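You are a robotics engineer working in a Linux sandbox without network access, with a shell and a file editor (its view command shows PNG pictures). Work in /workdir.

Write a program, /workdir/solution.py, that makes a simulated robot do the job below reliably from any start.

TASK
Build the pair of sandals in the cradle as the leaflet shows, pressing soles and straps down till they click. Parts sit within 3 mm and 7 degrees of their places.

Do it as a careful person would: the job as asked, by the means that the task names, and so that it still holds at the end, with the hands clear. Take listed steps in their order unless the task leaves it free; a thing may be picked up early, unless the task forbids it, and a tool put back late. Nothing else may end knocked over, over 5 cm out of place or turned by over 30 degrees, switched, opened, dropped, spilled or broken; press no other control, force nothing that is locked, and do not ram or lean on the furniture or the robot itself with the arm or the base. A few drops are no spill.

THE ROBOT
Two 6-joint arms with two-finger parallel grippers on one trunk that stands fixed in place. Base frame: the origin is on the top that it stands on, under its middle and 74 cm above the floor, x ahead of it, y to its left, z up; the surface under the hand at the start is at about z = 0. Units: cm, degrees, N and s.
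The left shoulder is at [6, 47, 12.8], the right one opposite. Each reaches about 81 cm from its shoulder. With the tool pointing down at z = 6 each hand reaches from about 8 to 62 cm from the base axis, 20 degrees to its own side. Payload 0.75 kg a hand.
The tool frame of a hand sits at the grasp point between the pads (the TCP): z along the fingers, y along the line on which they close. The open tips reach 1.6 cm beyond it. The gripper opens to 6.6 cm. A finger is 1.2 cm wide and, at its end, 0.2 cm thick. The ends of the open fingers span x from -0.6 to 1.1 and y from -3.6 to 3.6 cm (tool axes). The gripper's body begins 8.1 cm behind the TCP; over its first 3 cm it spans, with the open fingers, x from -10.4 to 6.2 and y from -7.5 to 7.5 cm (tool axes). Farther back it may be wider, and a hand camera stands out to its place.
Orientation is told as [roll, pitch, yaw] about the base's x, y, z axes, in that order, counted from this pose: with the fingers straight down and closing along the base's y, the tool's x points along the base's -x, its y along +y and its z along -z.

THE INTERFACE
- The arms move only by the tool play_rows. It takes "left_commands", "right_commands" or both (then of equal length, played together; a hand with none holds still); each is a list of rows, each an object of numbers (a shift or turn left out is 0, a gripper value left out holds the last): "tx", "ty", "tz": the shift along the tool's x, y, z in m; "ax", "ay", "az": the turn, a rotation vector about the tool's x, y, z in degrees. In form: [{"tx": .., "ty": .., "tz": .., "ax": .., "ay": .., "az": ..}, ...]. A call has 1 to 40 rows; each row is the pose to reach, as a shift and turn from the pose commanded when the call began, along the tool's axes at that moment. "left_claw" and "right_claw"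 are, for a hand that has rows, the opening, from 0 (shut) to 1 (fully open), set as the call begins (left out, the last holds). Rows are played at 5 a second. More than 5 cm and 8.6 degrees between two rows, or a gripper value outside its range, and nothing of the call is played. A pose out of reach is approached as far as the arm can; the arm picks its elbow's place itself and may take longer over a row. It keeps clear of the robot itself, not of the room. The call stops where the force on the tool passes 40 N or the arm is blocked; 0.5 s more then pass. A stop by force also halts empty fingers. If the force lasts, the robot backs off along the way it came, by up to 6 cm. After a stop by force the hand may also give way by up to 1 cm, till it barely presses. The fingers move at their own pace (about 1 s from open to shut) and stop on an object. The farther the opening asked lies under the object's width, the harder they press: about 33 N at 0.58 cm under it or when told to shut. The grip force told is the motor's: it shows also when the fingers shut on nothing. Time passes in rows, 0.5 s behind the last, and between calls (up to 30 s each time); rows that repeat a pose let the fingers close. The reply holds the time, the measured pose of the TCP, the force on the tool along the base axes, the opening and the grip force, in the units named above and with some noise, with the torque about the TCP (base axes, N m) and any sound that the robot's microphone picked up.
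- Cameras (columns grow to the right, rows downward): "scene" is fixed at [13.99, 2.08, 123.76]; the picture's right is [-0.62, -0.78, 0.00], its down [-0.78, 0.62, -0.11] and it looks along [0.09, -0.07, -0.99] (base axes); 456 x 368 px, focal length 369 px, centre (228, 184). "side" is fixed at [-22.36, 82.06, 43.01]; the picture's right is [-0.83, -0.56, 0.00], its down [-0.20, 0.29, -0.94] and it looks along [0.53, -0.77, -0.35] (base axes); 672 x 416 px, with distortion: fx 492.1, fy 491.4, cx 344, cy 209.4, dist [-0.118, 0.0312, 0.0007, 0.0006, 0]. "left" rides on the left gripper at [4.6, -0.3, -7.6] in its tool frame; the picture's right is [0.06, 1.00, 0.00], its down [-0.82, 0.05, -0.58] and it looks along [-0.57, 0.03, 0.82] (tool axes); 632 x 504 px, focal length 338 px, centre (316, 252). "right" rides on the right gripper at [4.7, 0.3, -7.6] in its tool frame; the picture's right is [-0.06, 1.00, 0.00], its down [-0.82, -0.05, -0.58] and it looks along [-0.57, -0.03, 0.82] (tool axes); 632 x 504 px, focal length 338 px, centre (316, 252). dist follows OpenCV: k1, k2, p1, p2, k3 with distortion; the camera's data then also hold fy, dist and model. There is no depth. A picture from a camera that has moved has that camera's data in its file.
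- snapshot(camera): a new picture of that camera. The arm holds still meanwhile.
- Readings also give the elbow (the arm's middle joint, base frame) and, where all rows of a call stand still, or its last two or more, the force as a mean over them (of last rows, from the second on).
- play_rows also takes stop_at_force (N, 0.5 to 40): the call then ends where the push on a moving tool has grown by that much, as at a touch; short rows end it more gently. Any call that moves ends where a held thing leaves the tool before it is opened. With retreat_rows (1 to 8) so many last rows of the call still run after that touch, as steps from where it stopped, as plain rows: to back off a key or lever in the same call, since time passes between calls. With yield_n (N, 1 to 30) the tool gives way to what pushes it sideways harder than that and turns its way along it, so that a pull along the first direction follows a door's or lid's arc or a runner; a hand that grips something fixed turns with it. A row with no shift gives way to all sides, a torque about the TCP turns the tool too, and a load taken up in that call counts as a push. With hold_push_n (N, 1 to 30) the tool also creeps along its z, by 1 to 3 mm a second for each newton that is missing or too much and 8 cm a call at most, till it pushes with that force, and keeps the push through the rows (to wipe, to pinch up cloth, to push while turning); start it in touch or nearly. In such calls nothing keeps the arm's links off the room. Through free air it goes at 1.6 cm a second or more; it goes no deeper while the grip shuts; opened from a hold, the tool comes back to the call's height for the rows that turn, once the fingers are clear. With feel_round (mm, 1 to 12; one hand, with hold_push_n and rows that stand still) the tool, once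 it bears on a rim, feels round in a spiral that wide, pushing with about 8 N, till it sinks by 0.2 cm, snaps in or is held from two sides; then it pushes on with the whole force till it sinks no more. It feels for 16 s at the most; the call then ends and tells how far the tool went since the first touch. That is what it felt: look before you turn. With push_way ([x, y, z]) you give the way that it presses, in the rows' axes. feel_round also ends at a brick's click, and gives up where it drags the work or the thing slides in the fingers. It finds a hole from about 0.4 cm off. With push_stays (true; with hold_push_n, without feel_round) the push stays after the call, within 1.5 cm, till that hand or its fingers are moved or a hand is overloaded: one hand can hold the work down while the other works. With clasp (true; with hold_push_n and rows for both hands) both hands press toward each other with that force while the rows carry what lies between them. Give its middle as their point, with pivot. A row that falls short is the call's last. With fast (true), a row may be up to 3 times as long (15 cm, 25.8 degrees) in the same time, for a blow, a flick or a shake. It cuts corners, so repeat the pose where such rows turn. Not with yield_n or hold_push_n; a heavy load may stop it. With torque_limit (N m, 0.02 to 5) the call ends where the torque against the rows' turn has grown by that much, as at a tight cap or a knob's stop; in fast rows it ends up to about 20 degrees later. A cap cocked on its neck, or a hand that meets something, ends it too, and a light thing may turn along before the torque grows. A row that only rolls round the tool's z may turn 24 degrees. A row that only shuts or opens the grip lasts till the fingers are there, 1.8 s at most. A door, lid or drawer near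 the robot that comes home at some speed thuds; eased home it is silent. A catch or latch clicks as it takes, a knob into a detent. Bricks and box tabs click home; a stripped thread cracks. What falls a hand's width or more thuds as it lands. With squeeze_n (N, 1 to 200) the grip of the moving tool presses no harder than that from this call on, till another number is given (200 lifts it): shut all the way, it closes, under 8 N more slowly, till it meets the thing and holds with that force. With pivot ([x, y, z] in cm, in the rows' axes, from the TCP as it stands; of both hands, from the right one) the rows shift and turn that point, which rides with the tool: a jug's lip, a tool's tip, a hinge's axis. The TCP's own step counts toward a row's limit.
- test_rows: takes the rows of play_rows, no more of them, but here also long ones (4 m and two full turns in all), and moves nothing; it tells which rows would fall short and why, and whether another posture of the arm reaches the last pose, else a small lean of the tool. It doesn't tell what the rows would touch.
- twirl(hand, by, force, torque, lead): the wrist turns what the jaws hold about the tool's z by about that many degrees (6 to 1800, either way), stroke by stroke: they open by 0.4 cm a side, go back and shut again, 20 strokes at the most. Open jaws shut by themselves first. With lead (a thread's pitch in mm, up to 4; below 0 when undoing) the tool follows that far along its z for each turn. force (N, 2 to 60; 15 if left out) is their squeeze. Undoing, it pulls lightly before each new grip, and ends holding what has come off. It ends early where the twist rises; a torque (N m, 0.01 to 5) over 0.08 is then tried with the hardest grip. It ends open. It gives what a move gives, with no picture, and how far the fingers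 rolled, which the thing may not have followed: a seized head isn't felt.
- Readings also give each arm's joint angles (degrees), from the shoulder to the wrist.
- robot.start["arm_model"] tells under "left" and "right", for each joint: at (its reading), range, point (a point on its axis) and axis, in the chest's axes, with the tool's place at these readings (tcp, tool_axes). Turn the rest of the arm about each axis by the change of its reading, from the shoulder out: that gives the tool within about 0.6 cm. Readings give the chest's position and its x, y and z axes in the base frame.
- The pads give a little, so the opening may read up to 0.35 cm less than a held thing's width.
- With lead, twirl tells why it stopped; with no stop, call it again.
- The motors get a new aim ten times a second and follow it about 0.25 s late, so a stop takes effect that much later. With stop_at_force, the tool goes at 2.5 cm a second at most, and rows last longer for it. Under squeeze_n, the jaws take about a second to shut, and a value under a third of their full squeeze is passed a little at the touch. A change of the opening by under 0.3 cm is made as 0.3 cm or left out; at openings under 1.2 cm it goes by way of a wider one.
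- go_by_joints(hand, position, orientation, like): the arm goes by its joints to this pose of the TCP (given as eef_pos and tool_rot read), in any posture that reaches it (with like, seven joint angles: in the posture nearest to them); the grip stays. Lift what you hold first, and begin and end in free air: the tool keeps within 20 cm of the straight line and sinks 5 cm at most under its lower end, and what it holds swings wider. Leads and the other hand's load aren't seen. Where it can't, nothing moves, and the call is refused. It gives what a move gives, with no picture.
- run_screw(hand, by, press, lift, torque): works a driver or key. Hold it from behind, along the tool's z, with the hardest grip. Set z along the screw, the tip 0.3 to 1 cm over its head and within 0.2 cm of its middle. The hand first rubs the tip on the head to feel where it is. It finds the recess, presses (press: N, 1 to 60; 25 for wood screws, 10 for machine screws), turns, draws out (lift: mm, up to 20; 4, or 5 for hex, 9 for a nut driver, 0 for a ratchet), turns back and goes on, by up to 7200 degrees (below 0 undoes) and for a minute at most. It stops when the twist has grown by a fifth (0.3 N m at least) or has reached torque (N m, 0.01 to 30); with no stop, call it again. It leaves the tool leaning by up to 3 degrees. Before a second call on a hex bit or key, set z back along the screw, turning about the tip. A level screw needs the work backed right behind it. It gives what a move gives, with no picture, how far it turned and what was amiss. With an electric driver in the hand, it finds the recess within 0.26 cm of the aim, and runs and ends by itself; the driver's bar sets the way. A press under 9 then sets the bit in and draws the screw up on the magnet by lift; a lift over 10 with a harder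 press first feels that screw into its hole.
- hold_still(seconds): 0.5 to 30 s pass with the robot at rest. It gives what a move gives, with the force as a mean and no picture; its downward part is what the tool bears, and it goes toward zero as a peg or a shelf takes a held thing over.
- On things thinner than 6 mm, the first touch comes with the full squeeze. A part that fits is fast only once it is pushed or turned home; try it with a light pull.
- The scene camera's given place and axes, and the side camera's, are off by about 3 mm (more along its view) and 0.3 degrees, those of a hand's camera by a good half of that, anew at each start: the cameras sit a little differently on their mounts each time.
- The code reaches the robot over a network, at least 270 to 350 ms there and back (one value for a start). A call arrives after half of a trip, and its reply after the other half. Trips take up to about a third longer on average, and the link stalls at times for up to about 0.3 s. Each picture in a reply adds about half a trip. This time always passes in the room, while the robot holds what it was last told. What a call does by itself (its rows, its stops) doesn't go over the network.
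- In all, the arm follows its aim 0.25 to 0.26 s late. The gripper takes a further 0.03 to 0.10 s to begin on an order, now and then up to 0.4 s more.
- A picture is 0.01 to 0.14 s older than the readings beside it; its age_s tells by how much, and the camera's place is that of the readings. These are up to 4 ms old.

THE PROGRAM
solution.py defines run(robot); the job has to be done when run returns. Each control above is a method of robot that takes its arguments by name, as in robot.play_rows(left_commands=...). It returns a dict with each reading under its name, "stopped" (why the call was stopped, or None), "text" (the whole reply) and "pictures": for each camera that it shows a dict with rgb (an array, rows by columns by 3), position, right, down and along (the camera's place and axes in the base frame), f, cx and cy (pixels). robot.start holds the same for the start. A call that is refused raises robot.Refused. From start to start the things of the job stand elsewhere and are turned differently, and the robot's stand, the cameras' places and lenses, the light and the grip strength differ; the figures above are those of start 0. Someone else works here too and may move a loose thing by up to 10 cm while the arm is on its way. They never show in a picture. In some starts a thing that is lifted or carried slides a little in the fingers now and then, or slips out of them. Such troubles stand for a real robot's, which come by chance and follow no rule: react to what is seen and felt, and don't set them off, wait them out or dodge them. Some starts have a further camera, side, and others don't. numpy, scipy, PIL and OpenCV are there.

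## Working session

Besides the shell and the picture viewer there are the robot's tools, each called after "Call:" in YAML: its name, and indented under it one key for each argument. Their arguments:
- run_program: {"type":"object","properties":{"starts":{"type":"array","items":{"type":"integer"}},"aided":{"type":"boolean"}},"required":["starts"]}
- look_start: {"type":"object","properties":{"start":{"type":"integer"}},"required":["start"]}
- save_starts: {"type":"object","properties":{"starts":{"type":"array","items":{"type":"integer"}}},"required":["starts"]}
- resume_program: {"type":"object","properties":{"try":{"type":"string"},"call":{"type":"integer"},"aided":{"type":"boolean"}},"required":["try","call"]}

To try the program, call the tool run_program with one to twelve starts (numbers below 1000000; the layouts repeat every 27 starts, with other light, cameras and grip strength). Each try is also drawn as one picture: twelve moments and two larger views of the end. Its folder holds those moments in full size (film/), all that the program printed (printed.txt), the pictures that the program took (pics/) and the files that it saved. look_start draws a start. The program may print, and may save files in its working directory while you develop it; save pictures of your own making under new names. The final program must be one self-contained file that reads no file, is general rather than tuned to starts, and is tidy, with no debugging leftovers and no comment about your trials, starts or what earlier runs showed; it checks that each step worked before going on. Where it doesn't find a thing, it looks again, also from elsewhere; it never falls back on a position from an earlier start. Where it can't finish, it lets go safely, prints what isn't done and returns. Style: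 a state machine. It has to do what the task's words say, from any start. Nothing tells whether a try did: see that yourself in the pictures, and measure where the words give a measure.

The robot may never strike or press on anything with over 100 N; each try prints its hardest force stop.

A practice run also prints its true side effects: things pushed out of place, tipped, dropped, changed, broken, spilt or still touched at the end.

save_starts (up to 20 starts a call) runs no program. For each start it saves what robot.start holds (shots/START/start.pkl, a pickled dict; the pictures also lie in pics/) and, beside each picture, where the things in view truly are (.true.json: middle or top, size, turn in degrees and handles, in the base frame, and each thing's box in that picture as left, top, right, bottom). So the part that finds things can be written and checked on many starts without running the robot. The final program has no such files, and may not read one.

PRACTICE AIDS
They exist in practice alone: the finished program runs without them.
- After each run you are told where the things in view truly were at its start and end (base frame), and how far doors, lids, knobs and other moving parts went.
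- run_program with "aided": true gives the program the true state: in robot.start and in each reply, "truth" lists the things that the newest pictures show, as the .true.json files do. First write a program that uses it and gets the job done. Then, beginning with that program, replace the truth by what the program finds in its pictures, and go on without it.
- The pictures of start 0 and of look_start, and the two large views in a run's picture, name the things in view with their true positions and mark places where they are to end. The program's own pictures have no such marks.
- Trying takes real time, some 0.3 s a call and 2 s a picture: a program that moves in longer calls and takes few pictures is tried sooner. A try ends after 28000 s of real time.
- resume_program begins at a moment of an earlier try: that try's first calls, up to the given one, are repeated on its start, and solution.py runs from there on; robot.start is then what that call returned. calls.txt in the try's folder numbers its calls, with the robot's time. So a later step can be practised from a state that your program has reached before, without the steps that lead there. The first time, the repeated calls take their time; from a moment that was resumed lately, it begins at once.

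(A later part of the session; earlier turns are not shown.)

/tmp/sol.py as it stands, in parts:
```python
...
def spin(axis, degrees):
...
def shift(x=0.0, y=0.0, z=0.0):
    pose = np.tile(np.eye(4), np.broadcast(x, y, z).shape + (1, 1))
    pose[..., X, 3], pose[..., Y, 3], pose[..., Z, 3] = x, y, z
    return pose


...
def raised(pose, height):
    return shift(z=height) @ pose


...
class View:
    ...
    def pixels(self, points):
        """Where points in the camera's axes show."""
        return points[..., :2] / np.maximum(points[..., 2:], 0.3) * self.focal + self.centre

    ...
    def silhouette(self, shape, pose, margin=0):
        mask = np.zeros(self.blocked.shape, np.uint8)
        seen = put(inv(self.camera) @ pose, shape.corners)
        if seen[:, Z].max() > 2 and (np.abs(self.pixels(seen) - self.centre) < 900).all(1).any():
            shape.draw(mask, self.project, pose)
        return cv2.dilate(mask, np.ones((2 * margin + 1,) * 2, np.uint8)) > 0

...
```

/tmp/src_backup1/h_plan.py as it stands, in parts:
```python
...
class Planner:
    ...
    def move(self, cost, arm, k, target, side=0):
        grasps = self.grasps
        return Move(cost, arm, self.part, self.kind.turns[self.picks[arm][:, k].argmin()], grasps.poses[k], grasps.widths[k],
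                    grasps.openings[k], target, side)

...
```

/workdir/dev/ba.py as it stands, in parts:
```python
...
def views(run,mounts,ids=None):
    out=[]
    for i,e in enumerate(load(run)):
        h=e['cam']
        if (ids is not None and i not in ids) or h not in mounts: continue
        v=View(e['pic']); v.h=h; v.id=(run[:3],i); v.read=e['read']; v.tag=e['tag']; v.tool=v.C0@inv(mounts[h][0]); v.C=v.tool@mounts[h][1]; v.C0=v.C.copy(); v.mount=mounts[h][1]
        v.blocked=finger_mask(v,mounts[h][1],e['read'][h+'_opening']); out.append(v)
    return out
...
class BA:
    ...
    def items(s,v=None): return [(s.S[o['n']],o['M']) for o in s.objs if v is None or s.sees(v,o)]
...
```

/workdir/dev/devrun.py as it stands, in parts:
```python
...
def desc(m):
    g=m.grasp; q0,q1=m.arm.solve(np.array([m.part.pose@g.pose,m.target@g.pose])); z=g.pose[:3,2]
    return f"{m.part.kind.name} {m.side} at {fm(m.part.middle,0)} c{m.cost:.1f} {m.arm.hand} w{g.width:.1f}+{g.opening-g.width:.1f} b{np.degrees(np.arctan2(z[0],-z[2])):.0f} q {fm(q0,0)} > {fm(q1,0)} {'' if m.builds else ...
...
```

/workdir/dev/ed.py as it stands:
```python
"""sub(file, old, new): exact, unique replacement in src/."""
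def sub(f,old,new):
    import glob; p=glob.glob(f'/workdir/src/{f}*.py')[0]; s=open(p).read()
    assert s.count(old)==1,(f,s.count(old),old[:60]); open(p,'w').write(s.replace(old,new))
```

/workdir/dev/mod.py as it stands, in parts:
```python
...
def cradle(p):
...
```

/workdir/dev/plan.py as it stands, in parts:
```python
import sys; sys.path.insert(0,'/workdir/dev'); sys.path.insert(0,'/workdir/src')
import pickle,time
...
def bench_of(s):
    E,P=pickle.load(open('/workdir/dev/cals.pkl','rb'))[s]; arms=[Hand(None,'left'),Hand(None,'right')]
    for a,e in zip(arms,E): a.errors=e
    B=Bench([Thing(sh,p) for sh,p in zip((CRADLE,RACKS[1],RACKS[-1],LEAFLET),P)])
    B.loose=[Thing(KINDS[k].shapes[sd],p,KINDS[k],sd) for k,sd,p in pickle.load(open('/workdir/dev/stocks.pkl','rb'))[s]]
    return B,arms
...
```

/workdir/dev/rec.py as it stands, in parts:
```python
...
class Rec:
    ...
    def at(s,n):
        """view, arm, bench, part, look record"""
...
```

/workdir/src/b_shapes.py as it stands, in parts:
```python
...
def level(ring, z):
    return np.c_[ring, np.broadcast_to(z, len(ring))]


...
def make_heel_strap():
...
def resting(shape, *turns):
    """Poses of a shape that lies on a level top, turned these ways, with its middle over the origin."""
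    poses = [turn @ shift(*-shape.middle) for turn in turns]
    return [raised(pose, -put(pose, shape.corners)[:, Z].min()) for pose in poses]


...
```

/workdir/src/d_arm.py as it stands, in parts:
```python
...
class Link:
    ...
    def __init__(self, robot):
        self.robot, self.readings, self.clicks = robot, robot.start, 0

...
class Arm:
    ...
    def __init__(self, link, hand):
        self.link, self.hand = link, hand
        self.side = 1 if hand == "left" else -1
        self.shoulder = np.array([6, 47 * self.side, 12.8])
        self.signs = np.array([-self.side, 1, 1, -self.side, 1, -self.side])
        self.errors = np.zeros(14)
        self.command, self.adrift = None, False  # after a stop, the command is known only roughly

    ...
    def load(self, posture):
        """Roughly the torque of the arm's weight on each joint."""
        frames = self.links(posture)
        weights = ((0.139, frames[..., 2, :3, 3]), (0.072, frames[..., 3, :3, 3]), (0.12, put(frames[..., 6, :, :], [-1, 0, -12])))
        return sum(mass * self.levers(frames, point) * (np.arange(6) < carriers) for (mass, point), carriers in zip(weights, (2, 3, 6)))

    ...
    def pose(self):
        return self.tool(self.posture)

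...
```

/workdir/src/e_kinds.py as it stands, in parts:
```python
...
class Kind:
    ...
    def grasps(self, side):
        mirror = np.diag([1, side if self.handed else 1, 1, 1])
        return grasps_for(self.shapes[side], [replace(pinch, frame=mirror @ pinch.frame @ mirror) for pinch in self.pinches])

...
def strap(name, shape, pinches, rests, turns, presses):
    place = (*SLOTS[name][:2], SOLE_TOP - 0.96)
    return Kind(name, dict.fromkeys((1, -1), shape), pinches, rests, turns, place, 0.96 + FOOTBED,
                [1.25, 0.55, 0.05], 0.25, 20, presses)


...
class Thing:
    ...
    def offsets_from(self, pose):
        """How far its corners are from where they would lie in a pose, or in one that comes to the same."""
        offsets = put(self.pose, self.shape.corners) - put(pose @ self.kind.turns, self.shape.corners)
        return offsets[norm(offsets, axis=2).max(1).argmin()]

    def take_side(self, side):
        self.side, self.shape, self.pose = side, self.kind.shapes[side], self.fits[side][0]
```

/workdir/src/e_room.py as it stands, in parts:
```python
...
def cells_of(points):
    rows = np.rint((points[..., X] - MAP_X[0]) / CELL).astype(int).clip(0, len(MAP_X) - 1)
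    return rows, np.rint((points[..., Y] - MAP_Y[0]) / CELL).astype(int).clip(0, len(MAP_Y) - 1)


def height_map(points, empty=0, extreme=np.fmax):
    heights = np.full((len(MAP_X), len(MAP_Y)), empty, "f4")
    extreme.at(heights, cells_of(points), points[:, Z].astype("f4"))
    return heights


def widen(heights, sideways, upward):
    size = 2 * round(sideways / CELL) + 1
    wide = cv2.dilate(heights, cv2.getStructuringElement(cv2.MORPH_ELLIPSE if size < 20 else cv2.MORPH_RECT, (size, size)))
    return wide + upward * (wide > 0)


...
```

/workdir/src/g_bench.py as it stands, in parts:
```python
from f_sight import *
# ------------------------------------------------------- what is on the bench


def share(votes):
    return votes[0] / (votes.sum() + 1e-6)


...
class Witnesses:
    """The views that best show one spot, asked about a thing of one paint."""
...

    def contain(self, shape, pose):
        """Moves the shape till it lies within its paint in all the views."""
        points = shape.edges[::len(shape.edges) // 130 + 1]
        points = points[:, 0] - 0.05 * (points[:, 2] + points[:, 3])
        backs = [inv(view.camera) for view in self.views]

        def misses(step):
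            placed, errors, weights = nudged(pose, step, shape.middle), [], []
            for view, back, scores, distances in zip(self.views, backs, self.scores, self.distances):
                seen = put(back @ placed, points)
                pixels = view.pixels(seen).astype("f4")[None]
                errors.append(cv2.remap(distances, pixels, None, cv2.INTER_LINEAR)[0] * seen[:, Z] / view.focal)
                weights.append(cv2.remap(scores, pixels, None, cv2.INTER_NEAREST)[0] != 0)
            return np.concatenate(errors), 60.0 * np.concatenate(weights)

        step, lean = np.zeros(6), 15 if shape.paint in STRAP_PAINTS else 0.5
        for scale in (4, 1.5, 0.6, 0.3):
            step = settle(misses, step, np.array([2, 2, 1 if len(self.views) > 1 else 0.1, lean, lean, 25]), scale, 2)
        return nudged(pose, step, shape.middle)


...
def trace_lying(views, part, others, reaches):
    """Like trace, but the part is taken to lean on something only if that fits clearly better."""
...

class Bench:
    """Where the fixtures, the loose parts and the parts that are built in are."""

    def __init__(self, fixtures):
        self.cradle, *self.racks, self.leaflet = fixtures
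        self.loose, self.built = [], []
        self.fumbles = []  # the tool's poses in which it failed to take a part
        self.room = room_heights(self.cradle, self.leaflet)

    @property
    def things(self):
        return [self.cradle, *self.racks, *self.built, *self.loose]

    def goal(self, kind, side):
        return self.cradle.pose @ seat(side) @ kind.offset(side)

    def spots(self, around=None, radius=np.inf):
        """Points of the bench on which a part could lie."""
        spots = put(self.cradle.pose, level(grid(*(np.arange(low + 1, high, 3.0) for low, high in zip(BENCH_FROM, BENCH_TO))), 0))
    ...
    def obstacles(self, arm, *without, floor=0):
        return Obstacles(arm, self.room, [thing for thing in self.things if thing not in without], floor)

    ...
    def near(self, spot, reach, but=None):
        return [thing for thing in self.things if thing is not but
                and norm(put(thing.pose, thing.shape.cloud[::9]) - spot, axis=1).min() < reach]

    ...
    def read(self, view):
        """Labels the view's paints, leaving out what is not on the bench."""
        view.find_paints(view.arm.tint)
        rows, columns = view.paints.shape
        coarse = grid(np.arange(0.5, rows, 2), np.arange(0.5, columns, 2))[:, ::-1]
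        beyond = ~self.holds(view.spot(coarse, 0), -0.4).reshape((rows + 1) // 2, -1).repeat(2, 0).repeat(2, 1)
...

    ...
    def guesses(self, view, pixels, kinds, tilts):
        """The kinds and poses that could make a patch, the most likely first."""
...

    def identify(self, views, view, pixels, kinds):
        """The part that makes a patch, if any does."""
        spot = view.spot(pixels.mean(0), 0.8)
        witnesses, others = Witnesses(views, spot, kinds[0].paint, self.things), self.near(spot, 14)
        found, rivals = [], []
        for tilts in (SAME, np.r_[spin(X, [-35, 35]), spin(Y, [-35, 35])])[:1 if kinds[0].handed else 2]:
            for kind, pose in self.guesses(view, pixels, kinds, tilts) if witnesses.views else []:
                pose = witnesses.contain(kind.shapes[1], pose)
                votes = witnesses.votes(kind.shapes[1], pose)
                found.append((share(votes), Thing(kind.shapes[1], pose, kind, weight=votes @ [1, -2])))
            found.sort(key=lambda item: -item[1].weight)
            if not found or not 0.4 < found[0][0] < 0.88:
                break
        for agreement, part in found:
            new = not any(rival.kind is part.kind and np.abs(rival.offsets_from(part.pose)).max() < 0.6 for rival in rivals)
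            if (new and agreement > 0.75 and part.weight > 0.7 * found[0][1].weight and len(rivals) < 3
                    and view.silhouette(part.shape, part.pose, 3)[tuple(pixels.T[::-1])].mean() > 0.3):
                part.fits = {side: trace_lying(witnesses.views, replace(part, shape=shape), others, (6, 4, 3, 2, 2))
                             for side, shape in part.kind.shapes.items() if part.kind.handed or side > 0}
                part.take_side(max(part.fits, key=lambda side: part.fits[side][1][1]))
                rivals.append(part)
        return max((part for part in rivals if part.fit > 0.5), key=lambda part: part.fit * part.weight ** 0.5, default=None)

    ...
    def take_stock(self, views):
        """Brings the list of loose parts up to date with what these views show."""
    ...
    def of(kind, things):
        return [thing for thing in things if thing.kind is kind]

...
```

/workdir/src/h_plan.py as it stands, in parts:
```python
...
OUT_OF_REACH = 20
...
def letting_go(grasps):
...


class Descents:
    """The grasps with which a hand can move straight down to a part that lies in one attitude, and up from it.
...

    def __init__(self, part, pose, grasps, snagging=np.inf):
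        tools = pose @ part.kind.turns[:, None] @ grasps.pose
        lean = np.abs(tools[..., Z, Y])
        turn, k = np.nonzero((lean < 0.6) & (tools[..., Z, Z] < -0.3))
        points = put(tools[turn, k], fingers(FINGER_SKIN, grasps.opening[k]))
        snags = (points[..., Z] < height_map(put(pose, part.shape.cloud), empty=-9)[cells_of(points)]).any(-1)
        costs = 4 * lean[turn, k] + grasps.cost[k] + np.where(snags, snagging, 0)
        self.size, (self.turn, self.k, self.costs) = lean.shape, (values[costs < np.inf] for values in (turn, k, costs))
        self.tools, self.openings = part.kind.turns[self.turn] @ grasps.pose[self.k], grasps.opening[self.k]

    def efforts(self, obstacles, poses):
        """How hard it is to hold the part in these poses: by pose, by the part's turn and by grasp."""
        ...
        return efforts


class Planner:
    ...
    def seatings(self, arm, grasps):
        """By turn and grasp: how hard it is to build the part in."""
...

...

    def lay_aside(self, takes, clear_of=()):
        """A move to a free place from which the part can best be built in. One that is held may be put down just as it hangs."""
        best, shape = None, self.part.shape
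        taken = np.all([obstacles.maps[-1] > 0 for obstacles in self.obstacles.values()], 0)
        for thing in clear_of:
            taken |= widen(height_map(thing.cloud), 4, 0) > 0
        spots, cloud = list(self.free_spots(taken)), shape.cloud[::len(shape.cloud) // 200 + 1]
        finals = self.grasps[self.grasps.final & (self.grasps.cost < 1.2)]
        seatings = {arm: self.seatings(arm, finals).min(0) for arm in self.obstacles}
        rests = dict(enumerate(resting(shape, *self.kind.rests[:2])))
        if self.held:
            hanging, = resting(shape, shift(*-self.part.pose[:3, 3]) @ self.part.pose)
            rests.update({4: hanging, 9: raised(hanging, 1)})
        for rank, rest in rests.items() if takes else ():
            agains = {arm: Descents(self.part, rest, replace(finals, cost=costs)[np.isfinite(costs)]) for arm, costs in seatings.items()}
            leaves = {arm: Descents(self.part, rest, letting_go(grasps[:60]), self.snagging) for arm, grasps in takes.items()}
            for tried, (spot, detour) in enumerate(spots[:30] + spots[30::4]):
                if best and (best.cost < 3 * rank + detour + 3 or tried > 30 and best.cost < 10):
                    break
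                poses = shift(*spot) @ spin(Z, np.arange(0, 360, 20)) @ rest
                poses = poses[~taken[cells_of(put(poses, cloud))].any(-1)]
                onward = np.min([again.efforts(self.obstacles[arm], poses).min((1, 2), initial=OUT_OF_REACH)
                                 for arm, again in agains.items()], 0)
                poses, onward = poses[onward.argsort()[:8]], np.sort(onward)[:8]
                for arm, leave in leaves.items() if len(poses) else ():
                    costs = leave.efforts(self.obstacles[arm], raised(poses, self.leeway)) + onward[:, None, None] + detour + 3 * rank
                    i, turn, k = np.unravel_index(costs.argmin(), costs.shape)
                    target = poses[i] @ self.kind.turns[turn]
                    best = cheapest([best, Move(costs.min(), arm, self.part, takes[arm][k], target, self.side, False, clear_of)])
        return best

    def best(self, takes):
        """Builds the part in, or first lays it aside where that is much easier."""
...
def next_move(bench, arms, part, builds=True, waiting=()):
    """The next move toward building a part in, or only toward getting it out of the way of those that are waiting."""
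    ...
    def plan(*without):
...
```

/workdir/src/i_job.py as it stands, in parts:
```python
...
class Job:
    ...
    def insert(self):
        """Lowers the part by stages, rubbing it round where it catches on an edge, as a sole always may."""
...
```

View /workdir/pics/a.png

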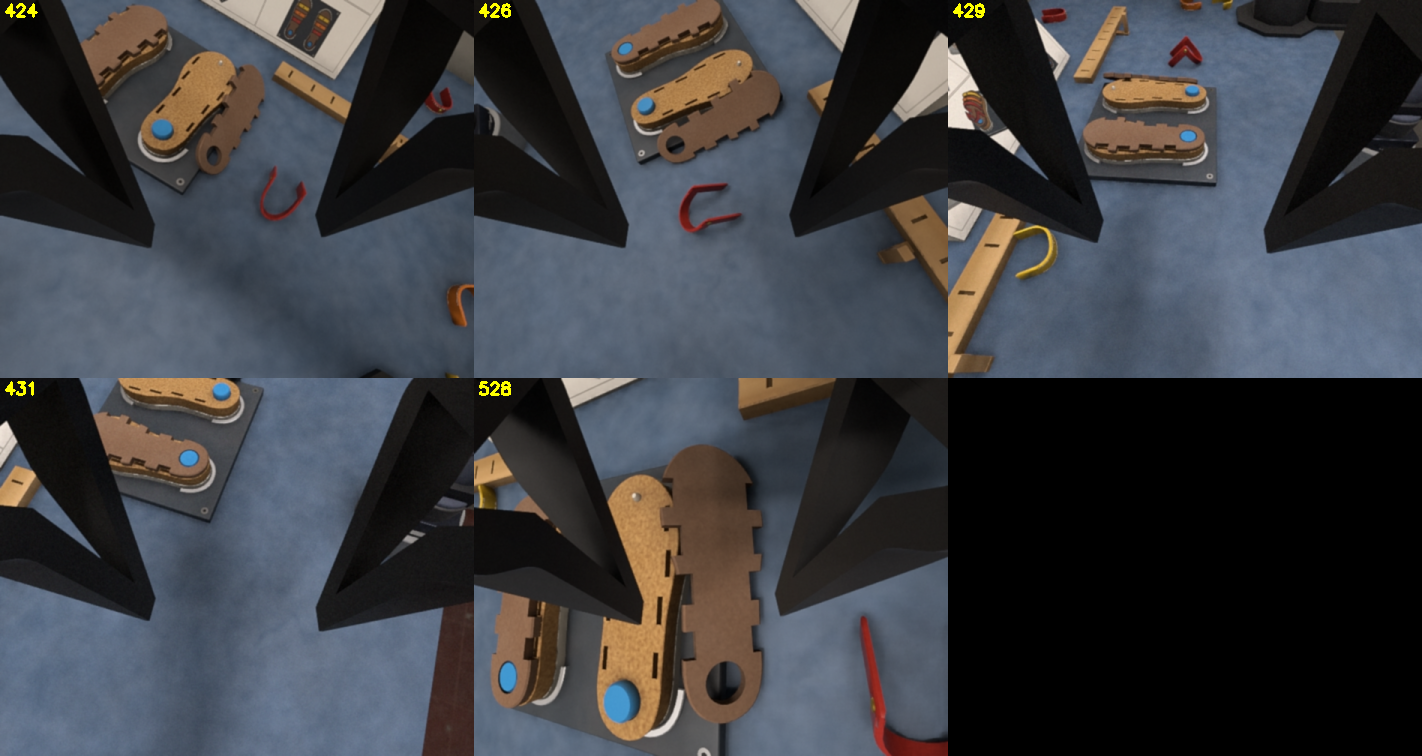

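```bash
cd /workdir && cp -r src /tmp/src_before_c5 && cat > /tmp/e.py <<'E'
import sys; sys.path.insert(0,'/workdir/dev')
from ed import sub
sub('e_k','''    soft: bool = False
''','''    soft: bool = False
    layings: list = None  # the turns in which it is best put down, if these aren't its rests
''')
sub('e_k','''def strap(name, shape, pinches, rests, turns, presses):
    place = (*SLOTS[name][:2], SOLE_TOP - 0.96)
    return Kind(name, dict.fromkeys((1, -1), shape), pinches, rests, turns, place, 0.96 + FOOTBED,
                [1.25, 0.55, 0.05], 0.25, 20, presses)''','''def strap(name, shape, pinches, rests, turns, presses, layings=None):
    place = (*SLOTS[name][:2], SOLE_TOP - 0.96)
    return Kind(name, dict.fromkeys((1, -1), shape), pinches, rests, turns, place, 0.96 + FOOTBED,
                [1.25, 0.55, 0.05], 0.25, 20, presses, layings=layings)''')
sub('e_k','''    return strap("heel strap", make_heel_strap(), pinches, rests, SAME, [(0, y, 5.15) for y in (-2.024, 2.024)])''',
'''    layings = spin(Y, [-44.5, -5, -78])  # from each of these it settles on the tips of its posts and the end of its loop
    return strap("heel strap", make_heel_strap(), pinches, rests, SAME, [(0, y, 5.15) for y in (-2.024, 2.024)], layings)''')
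sub('h_','''        rests = dict(enumerate(resting(shape, *self.kind.rests[:2])))
''','''        rests = dict(enumerate(resting(shape, *(self.kind.rests if self.kind.layings is None else self.kind.layings))))
''')
sub('h_','''            agains = {arm: Descents(self.part, rest, replace(finals, cost=costs)[np.isfinite(costs)]) for arm, costs in seatings.items()}
''','''            settling = replace(self.part, pose=rest).settled @ inv(rest)
            agains = {arm: Descents(self.part, settling @ rest, replace(finals, cost=costs)[np.isfinite(costs)])
                      for arm, costs in seatings.items()}
''')
sub('h_','''                poses = shift(*spot) @ spin(Z, np.arange(0, 360, 20)) @ rest
                poses = poses[~taken[cells_of(put(poses, cloud))].any(-1)]
                onward = np.min([again.efforts(self.obstacles[arm], poses).min((1, 2), initial=OUT_OF_REACH)
                                 for arm, again in agains.items()], 0)
                poses, onward = poses[onward.argsort()[:8]], np.sort(onward)[:8]
''','''                places = shift(*spot) @ spin(Z, np.arange(0, 360, 20))
                places = places[~taken[cells_of(put(places @ rest, cloud))].any(-1)]
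                onward = np.min([again.efforts(self.obstacles[arm], places @ settling @ rest).min((1, 2), initial=OUT_OF_REACH)
                                 for arm, again in agains.items()], 0)
                poses, onward = places[onward.argsort()[:8]] @ rest, np.sort(onward)[:8]
''')
sub('h_','(lean < 0.6)','(lean < 0.8)')
sub('h_','The pads are about level. Snagging','Level pads are best. Snagging')
sub('i_','''        move.part.pose, move.part.moves = move.target, move.part.moves + 1
''','''        move.part.pose, move.part.moves = replace(move.part, pose=move.target).settled, move.part.moves + 1
''')
E
python3 /tmp/e.py && cat > dev/odd.py <<'E'
import sys; sys.path.insert(0,'/workdir/dev')
from plan import *
rng=np.random.default_rng(int(sys.argv[1])); ki=int(sys.argv[2]); kind=KINDS[ki]
for it in range(int(sys.argv[3])):
    s=rng.choice(sorted(pickle.load(open('/workdir/dev/cals.pkl','rb')))); B,arms=bench_of(s)
    for k in KINDS[:ki]:
        for p,sd in zip(B.of(k,B.loose),(1,-1)):
            B.loose.remove(p); B.built.append(Thing(k.shapes[sd],B.goal(k,sd),k,sd))
    part=B.of(kind,B.loose)[0]; r=rng.integers(1,len(kind.rests))
    while True:
        c=put(B.cradle.pose,[rng.uniform(-18,12),rng.choice([-1,1])*rng.uniform(12,48),0])
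        part.pose=shift(*c)@spin(Z,rng.random()*360)@resting(part.shape,kind.rests[r])[0]
        if not (widen(np.maximum(B.room,height_map(np.concatenate([x.cloud for x in B.things if x is not part]))),1,0)[cells_of(part.cloud)]>0).any(): break
    print('rest',r,'at',c,end=': '); t0=time.time()
    for n in range(5):
        m=next_move(B,arms,part)
        if not m: print('NONE',end=''); break
        print(f"{'B' if m.builds else 'A'}{'' if m.part is part else '*'} c{m.cost:.0f} w{m.grasp.width:.1f} t{np.degrees(np.arccos(m.target[2,2].clip(-1,1))):.0f}",end=' | ')
        m.part.pose=replace(m.part,pose=m.target).settled; m.part.moves+=1
        if m.builds: break
    print(round(time.time()-t0),flush=True)
E
(python3 dev/odd.py 1 7 20 > /tmp/o1 2>&1 &  python3 dev/odd.py 2 7 20 >/tmp/o2 2>&1; wait); sort /tmp/o1 /tmp/o2
```

```text
rest 1 at [22.  8.  0.]: A c9 w4.3 t78 | B c0 w4.3 t0 | 6
rest 2 at [ 24. -45.   0.]: NONE10
rest 2 at [ 34. -20.   0.]: NONE6
rest 2 at [ 40. -46.   0.]: NONE6
rest 2 at [14. 20.  0.]: NONE8
rest 2 at [17. 31.  0.]: NONE5
rest 2 at [22. 17.  0.]: NONE8
rest 2 at [22. 32.  0.]: NONE5
rest 2 at [23. 25.  0.]: NONE5
rest 2 at [29. 35.  0.]: NONE8
rest 2 at [32. 39.  0.]: NONE10
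rest 2 at [34. 39.  0.]: NONE8
rest 2 at [35. 13.  0.]: NONE5
rest 2 at [36. 16.  0.]: NONE8
rest 3 at [ 26. -27.   0.]: NONE8
rest 3 at [ 27. -33.   0.]: NONE15
rest 3 at [ 27. -50.   0.]: NONE16
rest 3 at [ 31. -26.   0.]: NONE8
rest 3 at [ 31. -43.   0.]: NONE6
rest 3 at [ 35. -36.   0.]: NONE8
rest 3 at [15. 29.  0.]: NONE5
rest 3 at [21. 32.  0.]: NONE7
rest 3 at [22. 44.  0.]: NONE5
rest 3 at [24. 17.  0.]: NONE8
rest 3 at [27. 32.  0.]: NONE5
rest 3 at [27. 44.  0.]: NONE6
rest 3 at [29. 44.  0.]: NONE10
rest 3 at [30. 15.  0.]: NONE8
rest 3 at [37. 14.  0.]: NONE6
rest 3 at [37. 21.  0.]: NONE8
rest 3 at [38. 38.  0.]: NONE8
rest 4 at [ 18. -28.   0.]: A c6 w4.3 t5 | B c1 w4.3 t0 | 2
rest 4 at [ 20. -21.   0.]: NONE6
rest 4 at [ 26. -36.   0.]: NONE16
rest 4 at [ 31. -33.   0.]: A c6 w4.3 t5 | B c1 w4.3 t0 | 2
rest 4 at [ 33. -27.   0.]: A c9 w4.3 t5 | B c1 w4.3 t0 | 3
rest 4 at [ 35. -21.   0.]: NONE7
rest 4 at [16. 15.  0.]: A c7 w4.3 t5 | B c0 w4.3 t0 | 3
rest 4 at [20. 25.  0.]: NONE5
rest 4 at [25. 30.  0.]: A c6 w4.3 t5 | B c1 w4.3 t0 | 2
```

```bash
cd /workdir && cat > /tmp/e.py <<'E'
import sys; sys.path.insert(0,'/workdir/dev')
from ed import sub
sub('h_','''    def __init__(self, part, pose, grasps, snagging=np.inf):''','''    def __init__(self, part, pose, grasps, snagging=np.inf, most=9999):''')
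sub('h_','''        self.size, (self.turn, self.k, self.costs) = lean.shape, (values[costs < np.inf] for values in (turn, k, costs))
''','''        best = costs.argsort()[:min(np.isfinite(costs).sum(), most * len(part.kind.turns))]
        self.size, self.turn, self.k, self.costs = lean.shape, turn[best], k[best], costs[best]
''')
sub('h_','''letting_go(grasps[:60]), self.snagging)''','''letting_go(grasps), self.snagging, 60)''')
E
python3 /tmp/e.py;(python3 dev/odd.py 1 7 20 > /tmp/o1 2>&1 &  python3 dev/odd.py 2 7 20 >/tmp/o2 2>&1; wait); sort /tmp/o1 /tmp/o2
```

```text
rest 1 at [22.  8.  0.]: A c9 w4.3 t78 | B c0 w4.3 t0 | 5
rest 2 at [ 24. -45.   0.]: NONE10
rest 2 at [ 34. -20.   0.]: NONE6
rest 2 at [ 40. -46.   0.]: NONE6
rest 2 at [14. 20.  0.]: NONE8
rest 2 at [17. 31.  0.]: NONE5
rest 2 at [22. 17.  0.]: NONE8
rest 2 at [22. 32.  0.]: NONE5
rest 2 at [23. 25.  0.]: NONE4
rest 2 at [29. 35.  0.]: NONE8
rest 2 at [32. 39.  0.]: NONE10
rest 2 at [34. 39.  0.]: NONE8
rest 2 at [35. 13.  0.]: NONE5
rest 2 at [36. 16.  0.]: NONE7
rest 3 at [ 26. -27.   0.]: NONE7
rest 3 at [ 27. -33.   0.]: NONE14
rest 3 at [ 27. -50.   0.]: NONE15
rest 3 at [ 31. -26.   0.]: NONE7
rest 3 at [ 31. -43.   0.]: NONE6
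rest 3 at [ 35. -36.   0.]: NONE8
rest 3 at [15. 29.  0.]: NONE5
rest 3 at [21. 32.  0.]: NONE7
rest 3 at [22. 44.  0.]: NONE5
rest 3 at [24. 17.  0.]: NONE8
rest 3 at [27. 32.  0.]: NONE4
rest 3 at [27. 44.  0.]: NONE6
rest 3 at [29. 44.  0.]: NONE10
rest 3 at [30. 15.  0.]: NONE8
rest 3 at [37. 14.  0.]: NONE5
rest 3 at [37. 21.  0.]: NONE8
rest 3 at [38. 38.  0.]: NONE8
rest 4 at [ 18. -28.   0.]: A c6 w4.3 t5 | B c1 w4.3 t0 | 2
rest 4 at [ 20. -21.   0.]: NONE6
rest 4 at [ 26. -36.   0.]: NONE15
rest 4 at [ 31. -33.   0.]: A c6 w4.3 t5 | B c1 w4.3 t0 | 2
rest 4 at [ 33. -27.   0.]: A c9 w4.3 t5 | B c1 w4.3 t0 | 3
rest 4 at [ 35. -21.   0.]: NONE7
rest 4 at [16. 15.  0.]: A c7 w4.3 t5 | B c0 w4.3 t0 | 3
rest 4 at [20. 25.  0.]: NONE5
rest 4 at [25. 30.  0.]: A c6 w4.3 t5 | B c1 w4.3 t0 | 2
```

```bash
cd /workdir && cat > /tmp/t.py <<'E'
import sys; sys.path.insert(0,'/workdir/dev')
from plan import *
np.set_printoptions(precision=2,suppress=True,linewidth=220)
B,arms=bench_of(0); kind=KINDS[7]; part=B.of(kind,B.loose)[0]; B.loose=[part]
G=kind.grasps(part.side); print(len(G.cost))
ob=B.obstacles(arms[0],part)
def avail(turn):
    rest=resting(part.shape,turn)[0]; D=Descents(part,rest,G)
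    e=D.efforts(ob,shift(30,25,0)@spin(Z,np.arange(0,360,20))@rest)[:,0]
    return e
def d(k): g=G[k]; return f"w{g.width:.2f}+{g.opening-g.width:.1f} p{put(g.pose,PAD)} z{g.pose[:3,2]} x{g.pose[:3,0]} sk{g.skew}"
for name,t in (('side',kind.rests[2]),):
  e=avail(t); ks=np.flatnonzero(np.isfinite(e).any(0)); print(name,len(ks))
  for k in ks:
    if G.opening[k]-G.width[k]>1 and G.skew[k]==0: print(d(k),np.isfinite(e[:,k]).sum(),e[:,k].min().round(1))
E
python3 /tmp/t.py | head -150
```

```text
Traceback (most recent call last):
  File "/tmp/t.py", line 4, in <module>
    B,arms=bench_of(0); kind=KINDS[7]; part=B.of(kind,B.loose)[0]; B.loose=[part]
           ~~~~~~~~^^^
  File "/workdir/dev/plan.py", line 6, in bench_of
    E,P=pickle.load(open('/workdir/dev/cals.pkl','rb'))[s]; arms=[Hand(None,'left'),Hand(None,'right')]
        ~~~~~~~~~~~~~~~~~~~~~~~~~~~~~~~~~~~~~~~~~~~~~~~^^^
KeyError: 0
```

```bash
cd /workdir && sed -i "s/bench_of(0)/bench_of(sorted(pickle.load(open('\/workdir\/dev\/cals.pkl','rb')))[0])/" /tmp/t.py && python3 /tmp/t.py | head -150
```

```text
1140
side 30
w1.34+1.8 p[0.   2.02 1.5 ] z[-0.   -0.5   0.87] x[-0.   -0.87 -0.5 ] sk0 11 1.5
w1.34+1.8 p[0.   2.02 1.5 ] z[-0.   -0.71  0.71] x[0.   0.71 0.71] sk0 16 1.5
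w1.34+1.8 p[0.   2.02 1.5 ] z[-0.   -0.71  0.71] x[-0.   -0.71 -0.71] sk0 15 1.5
w1.34+1.8 p[0.   2.02 1.5 ] z[-0.   -0.87  0.5 ] x[0.   0.5  0.87] sk0 18 1.5
w1.34+1.8 p[0.   2.02 1.5 ] z[-0.   -0.87  0.5 ] x[-0.   -0.5  -0.87] sk0 16 1.5
w1.34+1.8 p[0.   2.02 1.5 ] z[-0.   -0.97  0.26] x[0.   0.26 0.97] sk0 17 1.5
w1.34+1.8 p[0.   2.02 1.5 ] z[-0.   -0.97  0.26] x[-0.   -0.26 -0.97] sk0 16 1.5
w1.34+1.8 p[0.   2.02 1.5 ] z[-0. -1. -0.] x[-0. -0.  1.] sk0 17 1.5
w1.34+1.8 p[0.   2.02 1.5 ] z[-0. -1. -0.] x[-0.  0. -1.] sk0 17 1.5
w1.34+1.8 p[0.   2.02 1.5 ] z[-0.   -0.97 -0.26] x[-0.   -0.26  0.97] sk0 16 1.5
w1.34+1.8 p[0.   2.02 1.5 ] z[-0.   -0.97 -0.26] x[-0.    0.26 -0.97] sk0 17 1.5
w1.34+1.8 p[0.   2.02 1.5 ] z[-0.   -0.87 -0.5 ] x[-0.   -0.5   0.87] sk0 16 1.5
w1.34+1.8 p[0.   2.02 1.5 ] z[-0.   -0.87 -0.5 ] x[-0.    0.5  -0.87] sk0 18 1.5
w1.34+1.8 p[0.   2.02 1.5 ] z[-0.   -0.71 -0.71] x[-0.   -0.71  0.71] sk0 15 1.5
w1.34+1.8 p[0.   2.02 1.5 ] z[-0.   -0.71 -0.71] x[-0.    0.71 -0.71] sk0 16 1.5
```

```bash
cd /workdir && cat > /tmp/e.py <<'E'
import sys; sys.path.insert(0,'/workdir/dev')
from ed import sub
sub('e_k','''    layings: list = None  # the turns in which it is best put down, if these aren't its rests
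''','''    stages_round: tuple = ()  # by cost: further turns to put it down in, on its way to the first of its rests
'''.replace('stages_round: tuple = ()','halfway: dict = None'))
sub('e_k','presses, layings=None):','presses, halfway=None):')
sub('e_k','layings=layings)','halfway=halfway)')
sub('e_k','''    layings = spin(Y, [-44.5, -5, -78])  # from each of these it settles on the tips of its posts and the end of its loop
''','''    halfway = {3: spin(Y, -5), 4: spin(Y, -78), 14: spin(Y, -180), 19: spin(Z, 180) @ spin(Y, 90)}
''')
sub('e_k','2.024)], layings)','2.024)], halfway)')
sub('h_','''        rests = dict(enumerate(resting(shape, *(self.kind.rests if self.kind.layings is None else self.kind.layings))))
        if self.held:
            hanging, = resting(shape, shift(*-self.part.pose[:3, 3]) @ self.part.pose)
            rests.update({4: hanging, 9: raised(hanging, 1)})
        for rank, rest in rests.items() if takes else ():
            settling = replace(self.part, pose=rest).settled @ inv(rest)
            agains = {arm: Descents(self.part, settling @ rest, replace(finals, cost=costs)[np.isfinite(costs)])
                      for arm, costs in seatings.items()}
''','''        for extra, rest, taken_from in self.layings() if takes else ():
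            agains = {arm: Descents(self.part, taken_from, replace(finals, cost=costs)[np.isfinite(costs)]) for arm, costs in seatings.items()}
''')
sub('h_','best.cost < 3 * rank + detour + 3','best.cost < extra + detour + 3')
sub('h_','+ detour + 3 * rank','+ detour + extra')
sub('h_','places @ settling @ rest','places @ taken_from')
sub('h_','''    def lay_aside(self, takes, clear_of=()):
        """A move to a free place from which the part can best be built in. One that is held may be put down just as it hangs."""
''','''    def layings(self):
        """The ways to put the part down: what each costs, its pose then, and the pose that it will be built in from."""
        shape, halfway = self.part.shape, self.kind.halfway or {}
        rests = resting(shape, *self.kind.rests[:1 if halfway else 2])
        ways = [(3 * rank, rest, rest) for rank, rest in enumerate(rests)]
        ways += [(extra, *resting(shape, turn), rests[0]) for extra, turn in halfway.items()]
        if self.held:
            hanging, = resting(shape, shift(*-self.part.pose[:3, 3]) @ self.part.pose)
            ways += [(12 + 15 * drop, raised(hanging, drop), replace(self.part, pose=hanging).settled) for drop in (0, 1)]
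        return ways

    def lay_aside(self, takes, clear_of=()):
        """A move to a free place from which the part can best be built in."""
''')
E
python3 /tmp/e.py;(python3 dev/odd.py 1 7 24 > /tmp/o1 2>&1 &  python3 dev/odd.py 3 7 24 >/tmp/o2 2>&1; wait); sort /tmp/o1 /tmp/o2
```

```text
rest 1 at [ 21. -36.   0.]: A c7 w4.3 t78 | B c1 w4.3 t0 | 5
rest 1 at [ 22. -26.   0.]: A c9 w0.3 t78 | B c0 w4.3 t0 | 6
rest 1 at [ 23. -31.   0.]: A c6 w4.3 t78 | B c0 w4.3 t0 | 5
rest 1 at [ 26. -34.   0.]: A c6 w4.3 t78 | B c0 w4.3 t0 | 5
rest 1 at [22.  8.  0.]: A c7 w4.3 t78 | B c0 w4.3 t0 | 5
rest 1 at [26. 24.  0.]: A c6 w4.3 t78 | B c0 w4.3 t0 | 5
rest 1 at [37. 37.  0.]: A c8 w4.3 t78 | B c2 w4.3 t0 | 3
rest 2 at [ 17. -28.   0.]: A c18 w1.3 t180 | A c9 w4.3 t78 | B c0 w4.3 t0 | 13
rest 2 at [ 23. -33.   0.]: A c18 w1.3 t180 | A c10 w4.3 t78 | B c1 w4.3 t0 | 11
rest 2 at [ 24. -41.   0.]: NONE12
rest 2 at [ 24. -45.   0.]: A c18 w1.3 t180 | A c10 w4.3 t78 | B c1 w4.3 t0 | 8
rest 2 at [ 28. -21.   0.]: A c18 w1.3 t180 | A c10 w4.3 t78 | B c1 w4.3 t0 | 11
rest 2 at [ 28. -40.   0.]: NONE9
rest 2 at [ 40. -46.   0.]: A c18 w1.3 t180 | A c10 w4.3 t78 | B c1 w4.3 t0 | 10
rest 2 at [17. 31.  0.]: A c18 w1.3 t180 | A c10 w4.3 t78 | B c0 w4.3 t0 | 8
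rest 2 at [19. 31.  0.]: A c18 w1.3 t180 | A c9 w4.3 t78 | B c0 w4.3 t0 | 13
rest 2 at [22. 17.  0.]: NONE13
rest 2 at [22. 32.  0.]: A c18 w1.3 t180 | A c11 w4.3 t78 | B c0 w4.3 t0 | 8
rest 2 at [23. 25.  0.]: A c21 w1.3 t180 | A c9 w4.3 t78 | B c0 w4.3 t0 | 9
rest 2 at [36. 15.  0.]: NONE8
rest 3 at [ 27. -28.   0.]: A c17 w1.3 t180 | A c9 w4.3 t78 | B c0 w4.3 t0 | 10
rest 3 at [ 27. -50.   0.]: A c17 w1.3 t180 | A c9 w4.3 t78 | B c0 w4.3 t0 | 12
rest 3 at [ 28. -50.   0.]: NONE25
rest 3 at [ 29. -18.   0.]: NONE10
rest 3 at [ 34. -35.   0.]: A c18 w1.3 t180 | A c9 w4.3 t78 | B c0 w4.3 t0 | 11
rest 3 at [ 36. -41.   0.]: A c18 w1.3 t180 | A c19 w4.3 t180 | A c13 w4.3 t78 | B c0 w4.3 t0 | 15
rest 3 at [15. 29.  0.]: A c18 w1.3 t180 | A c9 w4.3 t78 | B c0 w4.3 t0 | 8
rest 3 at [20. 36.  0.]: NONE12
rest 3 at [21. 32.  0.]: A c17 w1.3 t180 | A c11 w4.3 t78 | B c0 w4.3 t0 | 12
rest 3 at [22. 29.  0.]: A c18 w1.3 t180 | A c9 w4.3 t78 | B c0 w4.3 t0 | 12
rest 3 at [27. 44.  0.]: A c17 w1.3 t180 | A c19 w4.3 t180 | A c12 w4.3 t78 | B c0 w4.3 t0 | 15
rest 3 at [30. 15.  0.]: NONE12
rest 3 at [31. 13.  0.]: A c18 w1.3 t180 | A c12 w0.3 t78 | B c1 w4.3 t0 | 9
rest 3 at [37. 14.  0.]: A c19 w1.3 t180 | A c12 w4.3 t78 | B c0 w4.3 t0 | 9
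rest 3 at [38. 38.  0.]: A c18 w1.3 t180 | A c11 w4.3 t78 | B c1 w4.3 t0 | 8
rest 3 at [38. 38.  0.]: A c18 w1.3 t180 | A c9 w4.3 t78 | B c0 w4.3 t0 | 13
rest 4 at [ 18. -28.   0.]: A c6 w4.3 t5 | B c1 w4.3 t0 | 2
rest 4 at [ 26. -36.   0.]: A c23 w0.3 t90 | A c9 w4.3 t5 | B c1 w4.3 t0 | 22
rest 4 at [ 29. -39.   0.]: A c8 w4.3 t5 | B c1 w4.3 t0 | 2
rest 4 at [ 31. -33.   0.]: A c6 w4.3 t5 | B c1 w4.3 t0 | 2
rest 4 at [ 33. -27.   0.]: A c9 w4.3 t5 | B c1 w4.3 t0 | 3
rest 4 at [ 35. -21.   0.]: A c17 w4.3 t180 | A c11 w0.3 t78 | B c1 w4.3 t0 | 11
rest 4 at [ 35. -28.   0.]: A c17 w4.3 t180 | A c11 w4.3 t78 | B c1 w4.3 t0 | 12
rest 4 at [ 35. -34.   0.]: A c5 w4.3 t5 | B c0 w4.3 t0 | 2
rest 4 at [16. 15.  0.]: A c7 w4.3 t5 | B c0 w4.3 t0 | 3
rest 4 at [31. 43.  0.]: A c6 w4.3 t5 | B c0 w4.3 t0 | 2
rest 4 at [39. 39.  0.]: A c15 w4.3 t5 | B c0 w4.3 t0 | 4
rest 4 at [41. 13.  0.]: A c20 w4.3 t180 | A c10 w4.3 t78 | B c1 w4.3 t0 | 8
```

```bash
cd /workdir && cat > /tmp/e.py <<'E'
import sys; sys.path.insert(0,'/workdir/dev')
from ed import sub
sub('e_k','''    halfway = {3: spin(Y, -5), 4: spin(Y, -78), 14: spin(Y, -180), 19: spin(Z, 180) @ spin(Y, 90)}
''','''    halfway = {3: spin(Y, -5), 4: spin(Y, -78), 12: spin(Y, -180),
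               19: spin(Z, 180) @ spin(Y, 90), 20: spin(Z, 90) @ spin(X, 90), 21: spin(Z, -90) @ spin(X, -90)}
''')
E
python3 /tmp/e.py;(python3 dev/odd.py 1 7 18 > /tmp/o1 2>&1 &  python3 dev/odd.py 3 7 18 >/tmp/o2 2>&1; wait); sort /tmp/o1 /tmp/o2 | grep -v '^rest [14]' ; grep -c NONE /tmp/o1 /tmp/o2
```

```text
rest 2 at [ 17. -28.   0.]: A c16 w1.3 t180 | A c9 w4.3 t78 | B c0 w4.3 t0 | 14
rest 2 at [ 23. -33.   0.]: A c16 w1.3 t180 | A c10 w4.3 t78 | B c1 w4.3 t0 | 12
rest 2 at [ 24. -45.   0.]: A c16 w1.3 t180 | A c10 w4.3 t78 | B c1 w4.3 t0 | 8
rest 2 at [ 28. -21.   0.]: A c16 w1.3 t180 | A c10 w4.3 t78 | B c1 w4.3 t0 | 12
rest 2 at [ 28. -40.   0.]: A c23 w1.3 t90 | A c18 w1.3 t180 | A c13 w4.3 t78 | B c0 w4.3 t0 | 19
rest 2 at [ 40. -46.   0.]: A c16 w1.3 t180 | A c10 w4.3 t78 | B c1 w4.3 t0 | 9
rest 2 at [17. 31.  0.]: A c16 w1.3 t180 | A c10 w4.3 t78 | B c0 w4.3 t0 | 8
rest 2 at [19. 31.  0.]: A c16 w1.3 t180 | A c9 w4.3 t78 | B c0 w4.3 t0 | 12
rest 2 at [22. 17.  0.]: A c23 w1.3 t90 | A c18 w1.3 t180 | A c12 w4.3 t78 | B c0 w4.3 t0 | 28
rest 2 at [22. 32.  0.]: A c16 w1.3 t180 | A c11 w4.3 t78 | B c0 w4.3 t0 | 8
rest 2 at [23. 25.  0.]: A c19 w1.3 t180 | A c9 w4.3 t78 | B c0 w4.3 t0 | 9
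rest 3 at [ 27. -50.   0.]: A c15 w1.3 t180 | A c9 w4.3 t78 | B c0 w4.3 t0 | 13
rest 3 at [ 34. -35.   0.]: A c16 w1.3 t180 | A c9 w4.3 t78 | B c0 w4.3 t0 | 12
rest 3 at [ 36. -41.   0.]: A c16 w1.3 t180 | A c17 w4.3 t180 | A c13 w4.3 t78 | B c0 w4.3 t0 | 15
rest 3 at [15. 29.  0.]: A c16 w1.3 t180 | A c9 w4.3 t78 | B c0 w4.3 t0 | 8
rest 3 at [20. 36.  0.]: A c24 w1.3 t90 | A c18 w1.3 t180 | A c12 w4.3 t78 | B c0 w4.3 t0 | 26
rest 3 at [21. 32.  0.]: A c15 w1.3 t180 | A c11 w4.3 t78 | B c0 w4.3 t0 | 12
rest 3 at [22. 29.  0.]: A c16 w1.3 t180 | A c9 w4.3 t78 | B c0 w4.3 t0 | 12
rest 3 at [27. 44.  0.]: A c15 w1.3 t180 | A c17 w4.3 t180 | A c12 w4.3 t78 | B c0 w4.3 t0 | 14
rest 3 at [30. 15.  0.]: A c24 w1.3 t90 | A c18 w1.3 t180 | A c12 w4.3 t78 | B c0 w4.3 t0 | 27
rest 3 at [37. 14.  0.]: A c17 w1.3 t180 | A c12 w4.3 t78 | B c0 w4.3 t0 | 9
rest 3 at [38. 38.  0.]: A c16 w1.3 t180 | A c11 w4.3 t78 | B c1 w4.3 t0 | 8
rest 3 at [38. 38.  0.]: A c16 w1.3 t180 | A c9 w4.3 t78 | B c0 w4.3 t0 | 13
/tmp/o1:0
/tmp/o2:0
```

```bash
cd /workdir && cat dev/stock.py; cat dev/regr.py | head -40; cat > /tmp/e.py <<'E'
import sys; sys.path.insert(0,'/workdir/dev')
from ed import sub
sub('g_','''    def contain(self, shape, pose):
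        """Moves the shape till it lies within its paint in all the views."""''','''    def contain(self, shape, pose, leaning=False):
        """Moves the shape till it lies within its paint in all the views."""''')
sub('g_','15 if shape.paint in STRAP_PAINTS else 0.5','15 if leaning or shape.paint in STRAP_PAINTS else 0.5')
s=open('/workdir/src/g_bench.py').read()
a=s.index('    def identify('); b=s.index('    @property\n    def due')
new='''    def identify(self, views, view, pixels, kinds):
        """The part that makes a patch, if any does."""
        spot = view.spot(pixels.mean(0), 0.8)
        witnesses, found = Witnesses(views, spot, kinds[0].paint, self.things), []
        for tilts in (SAME, TILTS[:2] if kinds[0].handed else TILTS) if witnesses.views else ():
            for kind, pose in self.guesses(view, pixels, kinds, tilts):
                pose = witnesses.contain(kind.shapes[1], pose, tilts is not SAME)
                votes = witnesses.votes(kind.shapes[1], pose)
                if view.silhouette(kind.shapes[1], pose, 3)[tuple(pixels.T[::-1])].mean() > 0.3:
                    found.append((share(votes), Thing(kind.shapes[1], pose, kind, weight=votes @ [1, -2])))
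            found.sort(key=lambda item: -item[1].weight)
            if not found or found[0][0] < 0.4:
                return None
            if found[0][0] > 0.88 or tilts is not SAME:
                likely = [part for agreement, part in found if agreement > 0.75 and part.weight > 0.7 * found[0][1].weight]
                if part := best_traced(witnesses.views, likely, self.near(spot, 14)):
                    return part
        return None

'''
s=s[:a]+new+s[b:]
s=s.replace('''class Bench:
''','''def best_traced(views, parts, others):
    """Of the first few parts that are unlike, the one whose edges fit best, as a left or a right one."""
    rivals = []
    for part in parts:
        if len(rivals) < 3 and not any(rival.kind is part.kind and np.abs(rival.offsets_from(part.pose)).max() < 0.6 for rival in rivals):
            part.fits = part.fits or {side: trace_lying(views, replace(part, shape=shape), others, (6, 4, 3, 2, 2))
                                      for side, shape in part.kind.shapes.items() if part.kind.handed or side > 0}
            part.take_side(max(part.fits, key=lambda side: part.fits[side][1][1]))
            rivals.append(part)
    return max((part for part in rivals if part.fit > 0.5), key=lambda part: part.fit * part.weight ** 0.5, default=None)


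class Bench:
''')
s=s.replace('''# ------------------------------------------------------- what is on the bench
''','''# ------------------------------------------------------- what is on the bench

TILTS = np.r_[spin(X, [-35, 35]), spin(Y, [-35, 35])]  # of a part that leans on something
''')
open('/workdir/src/g_bench.py','w').write(s)
E
python3 /tmp/e.py; cat > /tmp/v.py <<'E'
import sys,time; sys.path.insert(0,'/workdir/dev')
from rec import *
R=Rec('028_start56')
for lo,hi in ((420,431),(432,480),(481,525),(529,575),(576,626)):
    ns=[n for n in R.looks if lo<n<=hi]
    vs=[R.at(n) for n in ns]; B=vs[0][2]; B.loose=[p for p in B.loose if p.kind is not KINDS[3]]; t0=time.time()
    B.take_stock([v[0] for v in vs])
    for p in B.of(KINDS[3],B.loose):
        print(p.side,p.middle,np.degrees(np.arccos(p.pose[2,2])),p.fit,time.time()-t0)
        arms=[next(v[1] for v in vs if v[1].hand==h) for h in('left','right')]
        import plan; print(plan.desc(next_move(B,arms,p)))
    print('--',len(B.loose))
E
python3 /tmp/v.py
```

```text
import sys; sys.path.insert(0,'/workdir/dev')
from data import *
from g_bench import *
def report(B,truth,verbose=False):
    D=[]
    for th in B.loose:
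        nm=({1:'left ',-1:'right '}[th.side] if th.kind.handed else '')+th.kind.name
        t=min((t for t in truth if nm==t['name']),key=lambda t:norm(t['centre']-th.middle)); tilt=np.degrees(np.arccos(th.pose[2,2])); d=th.middle-t['centre']; D.append(d)
        if verbose or norm(d-np.median(D,0))>.4 or abs(tilt-t['tilt'])>4 or th.fits[th.side][1]@[-.65,1]<0: print(f"  {nm:18} {th.weight:.0f}",d,f"tilt {tilt:.0f}/{t['tilt']}",{k:f'{f[1][1]/f[1][0]:.2f}' for k,f in th.fits.items()})
    print('  found',len(B.loose),np.mean(D,0),np.std(D,0))
if __name__=='__main__':
  out={}
  for s in eval(sys.argv[1]):
    arms,views,T,truth=loadcal(s); paint_all(arms,views); t0=time.time(); B=Bench(T); B.take_stock(views); print('start',s,round(time.time()-t0,1)); report(B,truth,len(sys.argv)>2)
    out[s]=[(KINDS.index(t.kind),t.side,t.pose) for t in B.loose]
  if len(out)>5: pickle.dump(out,open('/workdir/dev/stocks.pkl','wb'))
"""python3 dev/regr.py confirm|held|inspect RUN...: replays recorded looks through the present code."""
from rec import *
import g_bench,time
last={}
def spy(name):
    old=getattr(g_bench,name)
    def f(*a,**k): r=old(*a,**k); last[name]=r; return r
    setattr(g_bench,name,f)
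spy('trace_lying')
def tr(L,part,pose):
    c=[t for t in L['truth'] or [] if t['name'].endswith(part.kind.name)]; m=put(pose,part.shape.middle)
    if not c: return None,''
    t=min(c,key=lambda t:norm(t['centre']-m)); tilt=np.degrees(np.arccos(np.clip(pose[2,2],-1,1))); yaw=np.degrees(np.arctan2(pose[1,0],pose[0,0]))
    d=m-t['centre']; return (d,min(abs(tilt-t['tilt']),abs(180-tilt-t['tilt']))),f"d={d} tilt {tilt:.1f}/{t['tilt']}"
mode=sys.argv[1]; verbose='-v' in sys.argv
for run in [a for a in sys.argv[2:] if a[0]!='-']:
    R=Rec(run); ns=list(R.looks); t0=time.time(); S=[]; prev=None
    for n,m in zip(ns,ns[1:]):
        L=R.looks[n]
        if mode=='confirm' and L['state'] in('approach','take'):
            v,a,B,part,L=R.at(n); B.read(v)
            if L['state']=='approach': first=(v,part,B)
            else: part,B=first[1:]
            p=part.pose; ok=B.confirm(part,[v] if L['state']=='approach' else [first[0],v],0); f=g_bench.fit_share(last['trace_lying'][1]); e,txt=tr(L,part,part.pose)
            S.append(f)
            if verbose or not ok or f<.62 or e and (e[1]>3 or abs(e[0][2])>.3): print(run,n,L['state'],part.kind.name,ok,f'{f:.2f} moved',np.array(apart(p,part.pose)),txt)
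        if mode=='held' and L['state'] in('weigh_up','aim','set_down','push') and L['hold'] is not None and not(L['state']=='aim' and prev=='aim' and n%3):
            v,a,B,part,L=R.at(n); h=fit_held(v,part,L['hold'],L['grasp']['width']); old=R.looks[m]['hold']
            if h is None: print(run,n,L['state'],part.kind.name,'NONE',L['opening']); continue
            e,txt=tr(L,part,a.tool(v.posture)@h); ch=np.array(apart(old@shift(*part.shape.middle),h@shift(*part.shape.middle))) if old is not None else np.zeros(2); S.append(ch[0])
            if verbose or ch[0]>.12 or ch[1]>2 or e and (e[1]>3 or abs(e[0][2])>.4): print(run,n,L['state'],part.kind.name,'vs old',ch,txt)
        prev=L['state']
    print(run,len(S),np.percentile(S,[10,50,90]),f'{time.time()-t0:.0f}s')
-1 [ 33.91 -14.07   2.16] 38.900085583578026 0.9209580838323354 1.1472303867340088
footbed -1 at 34,-14,2 c8.6 r w3.6+1.8 b0 q 36,14,122,60,36,-18 > 57,26,86,-2,68,57 
-- 9
-1 [ 34. -14.   2.] 39.58575484047834 0.8733221476510067 1.8598175048828125
footbed -1 at 34,-14,2 c6.7 r w3.6+1.8 b-14 q 32,21,112,51,54,-12 > 52,33,77,9,79,50 
-- 9
-1 [ 34. -14.   2.] 43.02272003240517 0.8450491307634165 2.008795738220215
footbed -1 at 34,-14,2 c7.4 r w3.6+1.8 b-28 q 30,30,100,49,71,-13 > 48,40,68,18,92,46 
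-- 9
-1 [ 34. -14.   2.] 46.296085854397965 0.5972222222222222 1.7543957233428955
footbed -1 at 34,-14,2 c7.1 r w3.6+1.8 b-14 q 29,22,113,60,57,-22 > 52,33,77,9,79,50 
-- 9
-1 [ 34. -14.   2.] 39.585155504833615 0.8728323699421965 2.7292189598083496
footbed -1 at 34,-14,2 c7.2 r w3.6+1.8 b-28 q 31,29,100,46,71,-8 > 48,40,68,18,92,46 
-- 9
```

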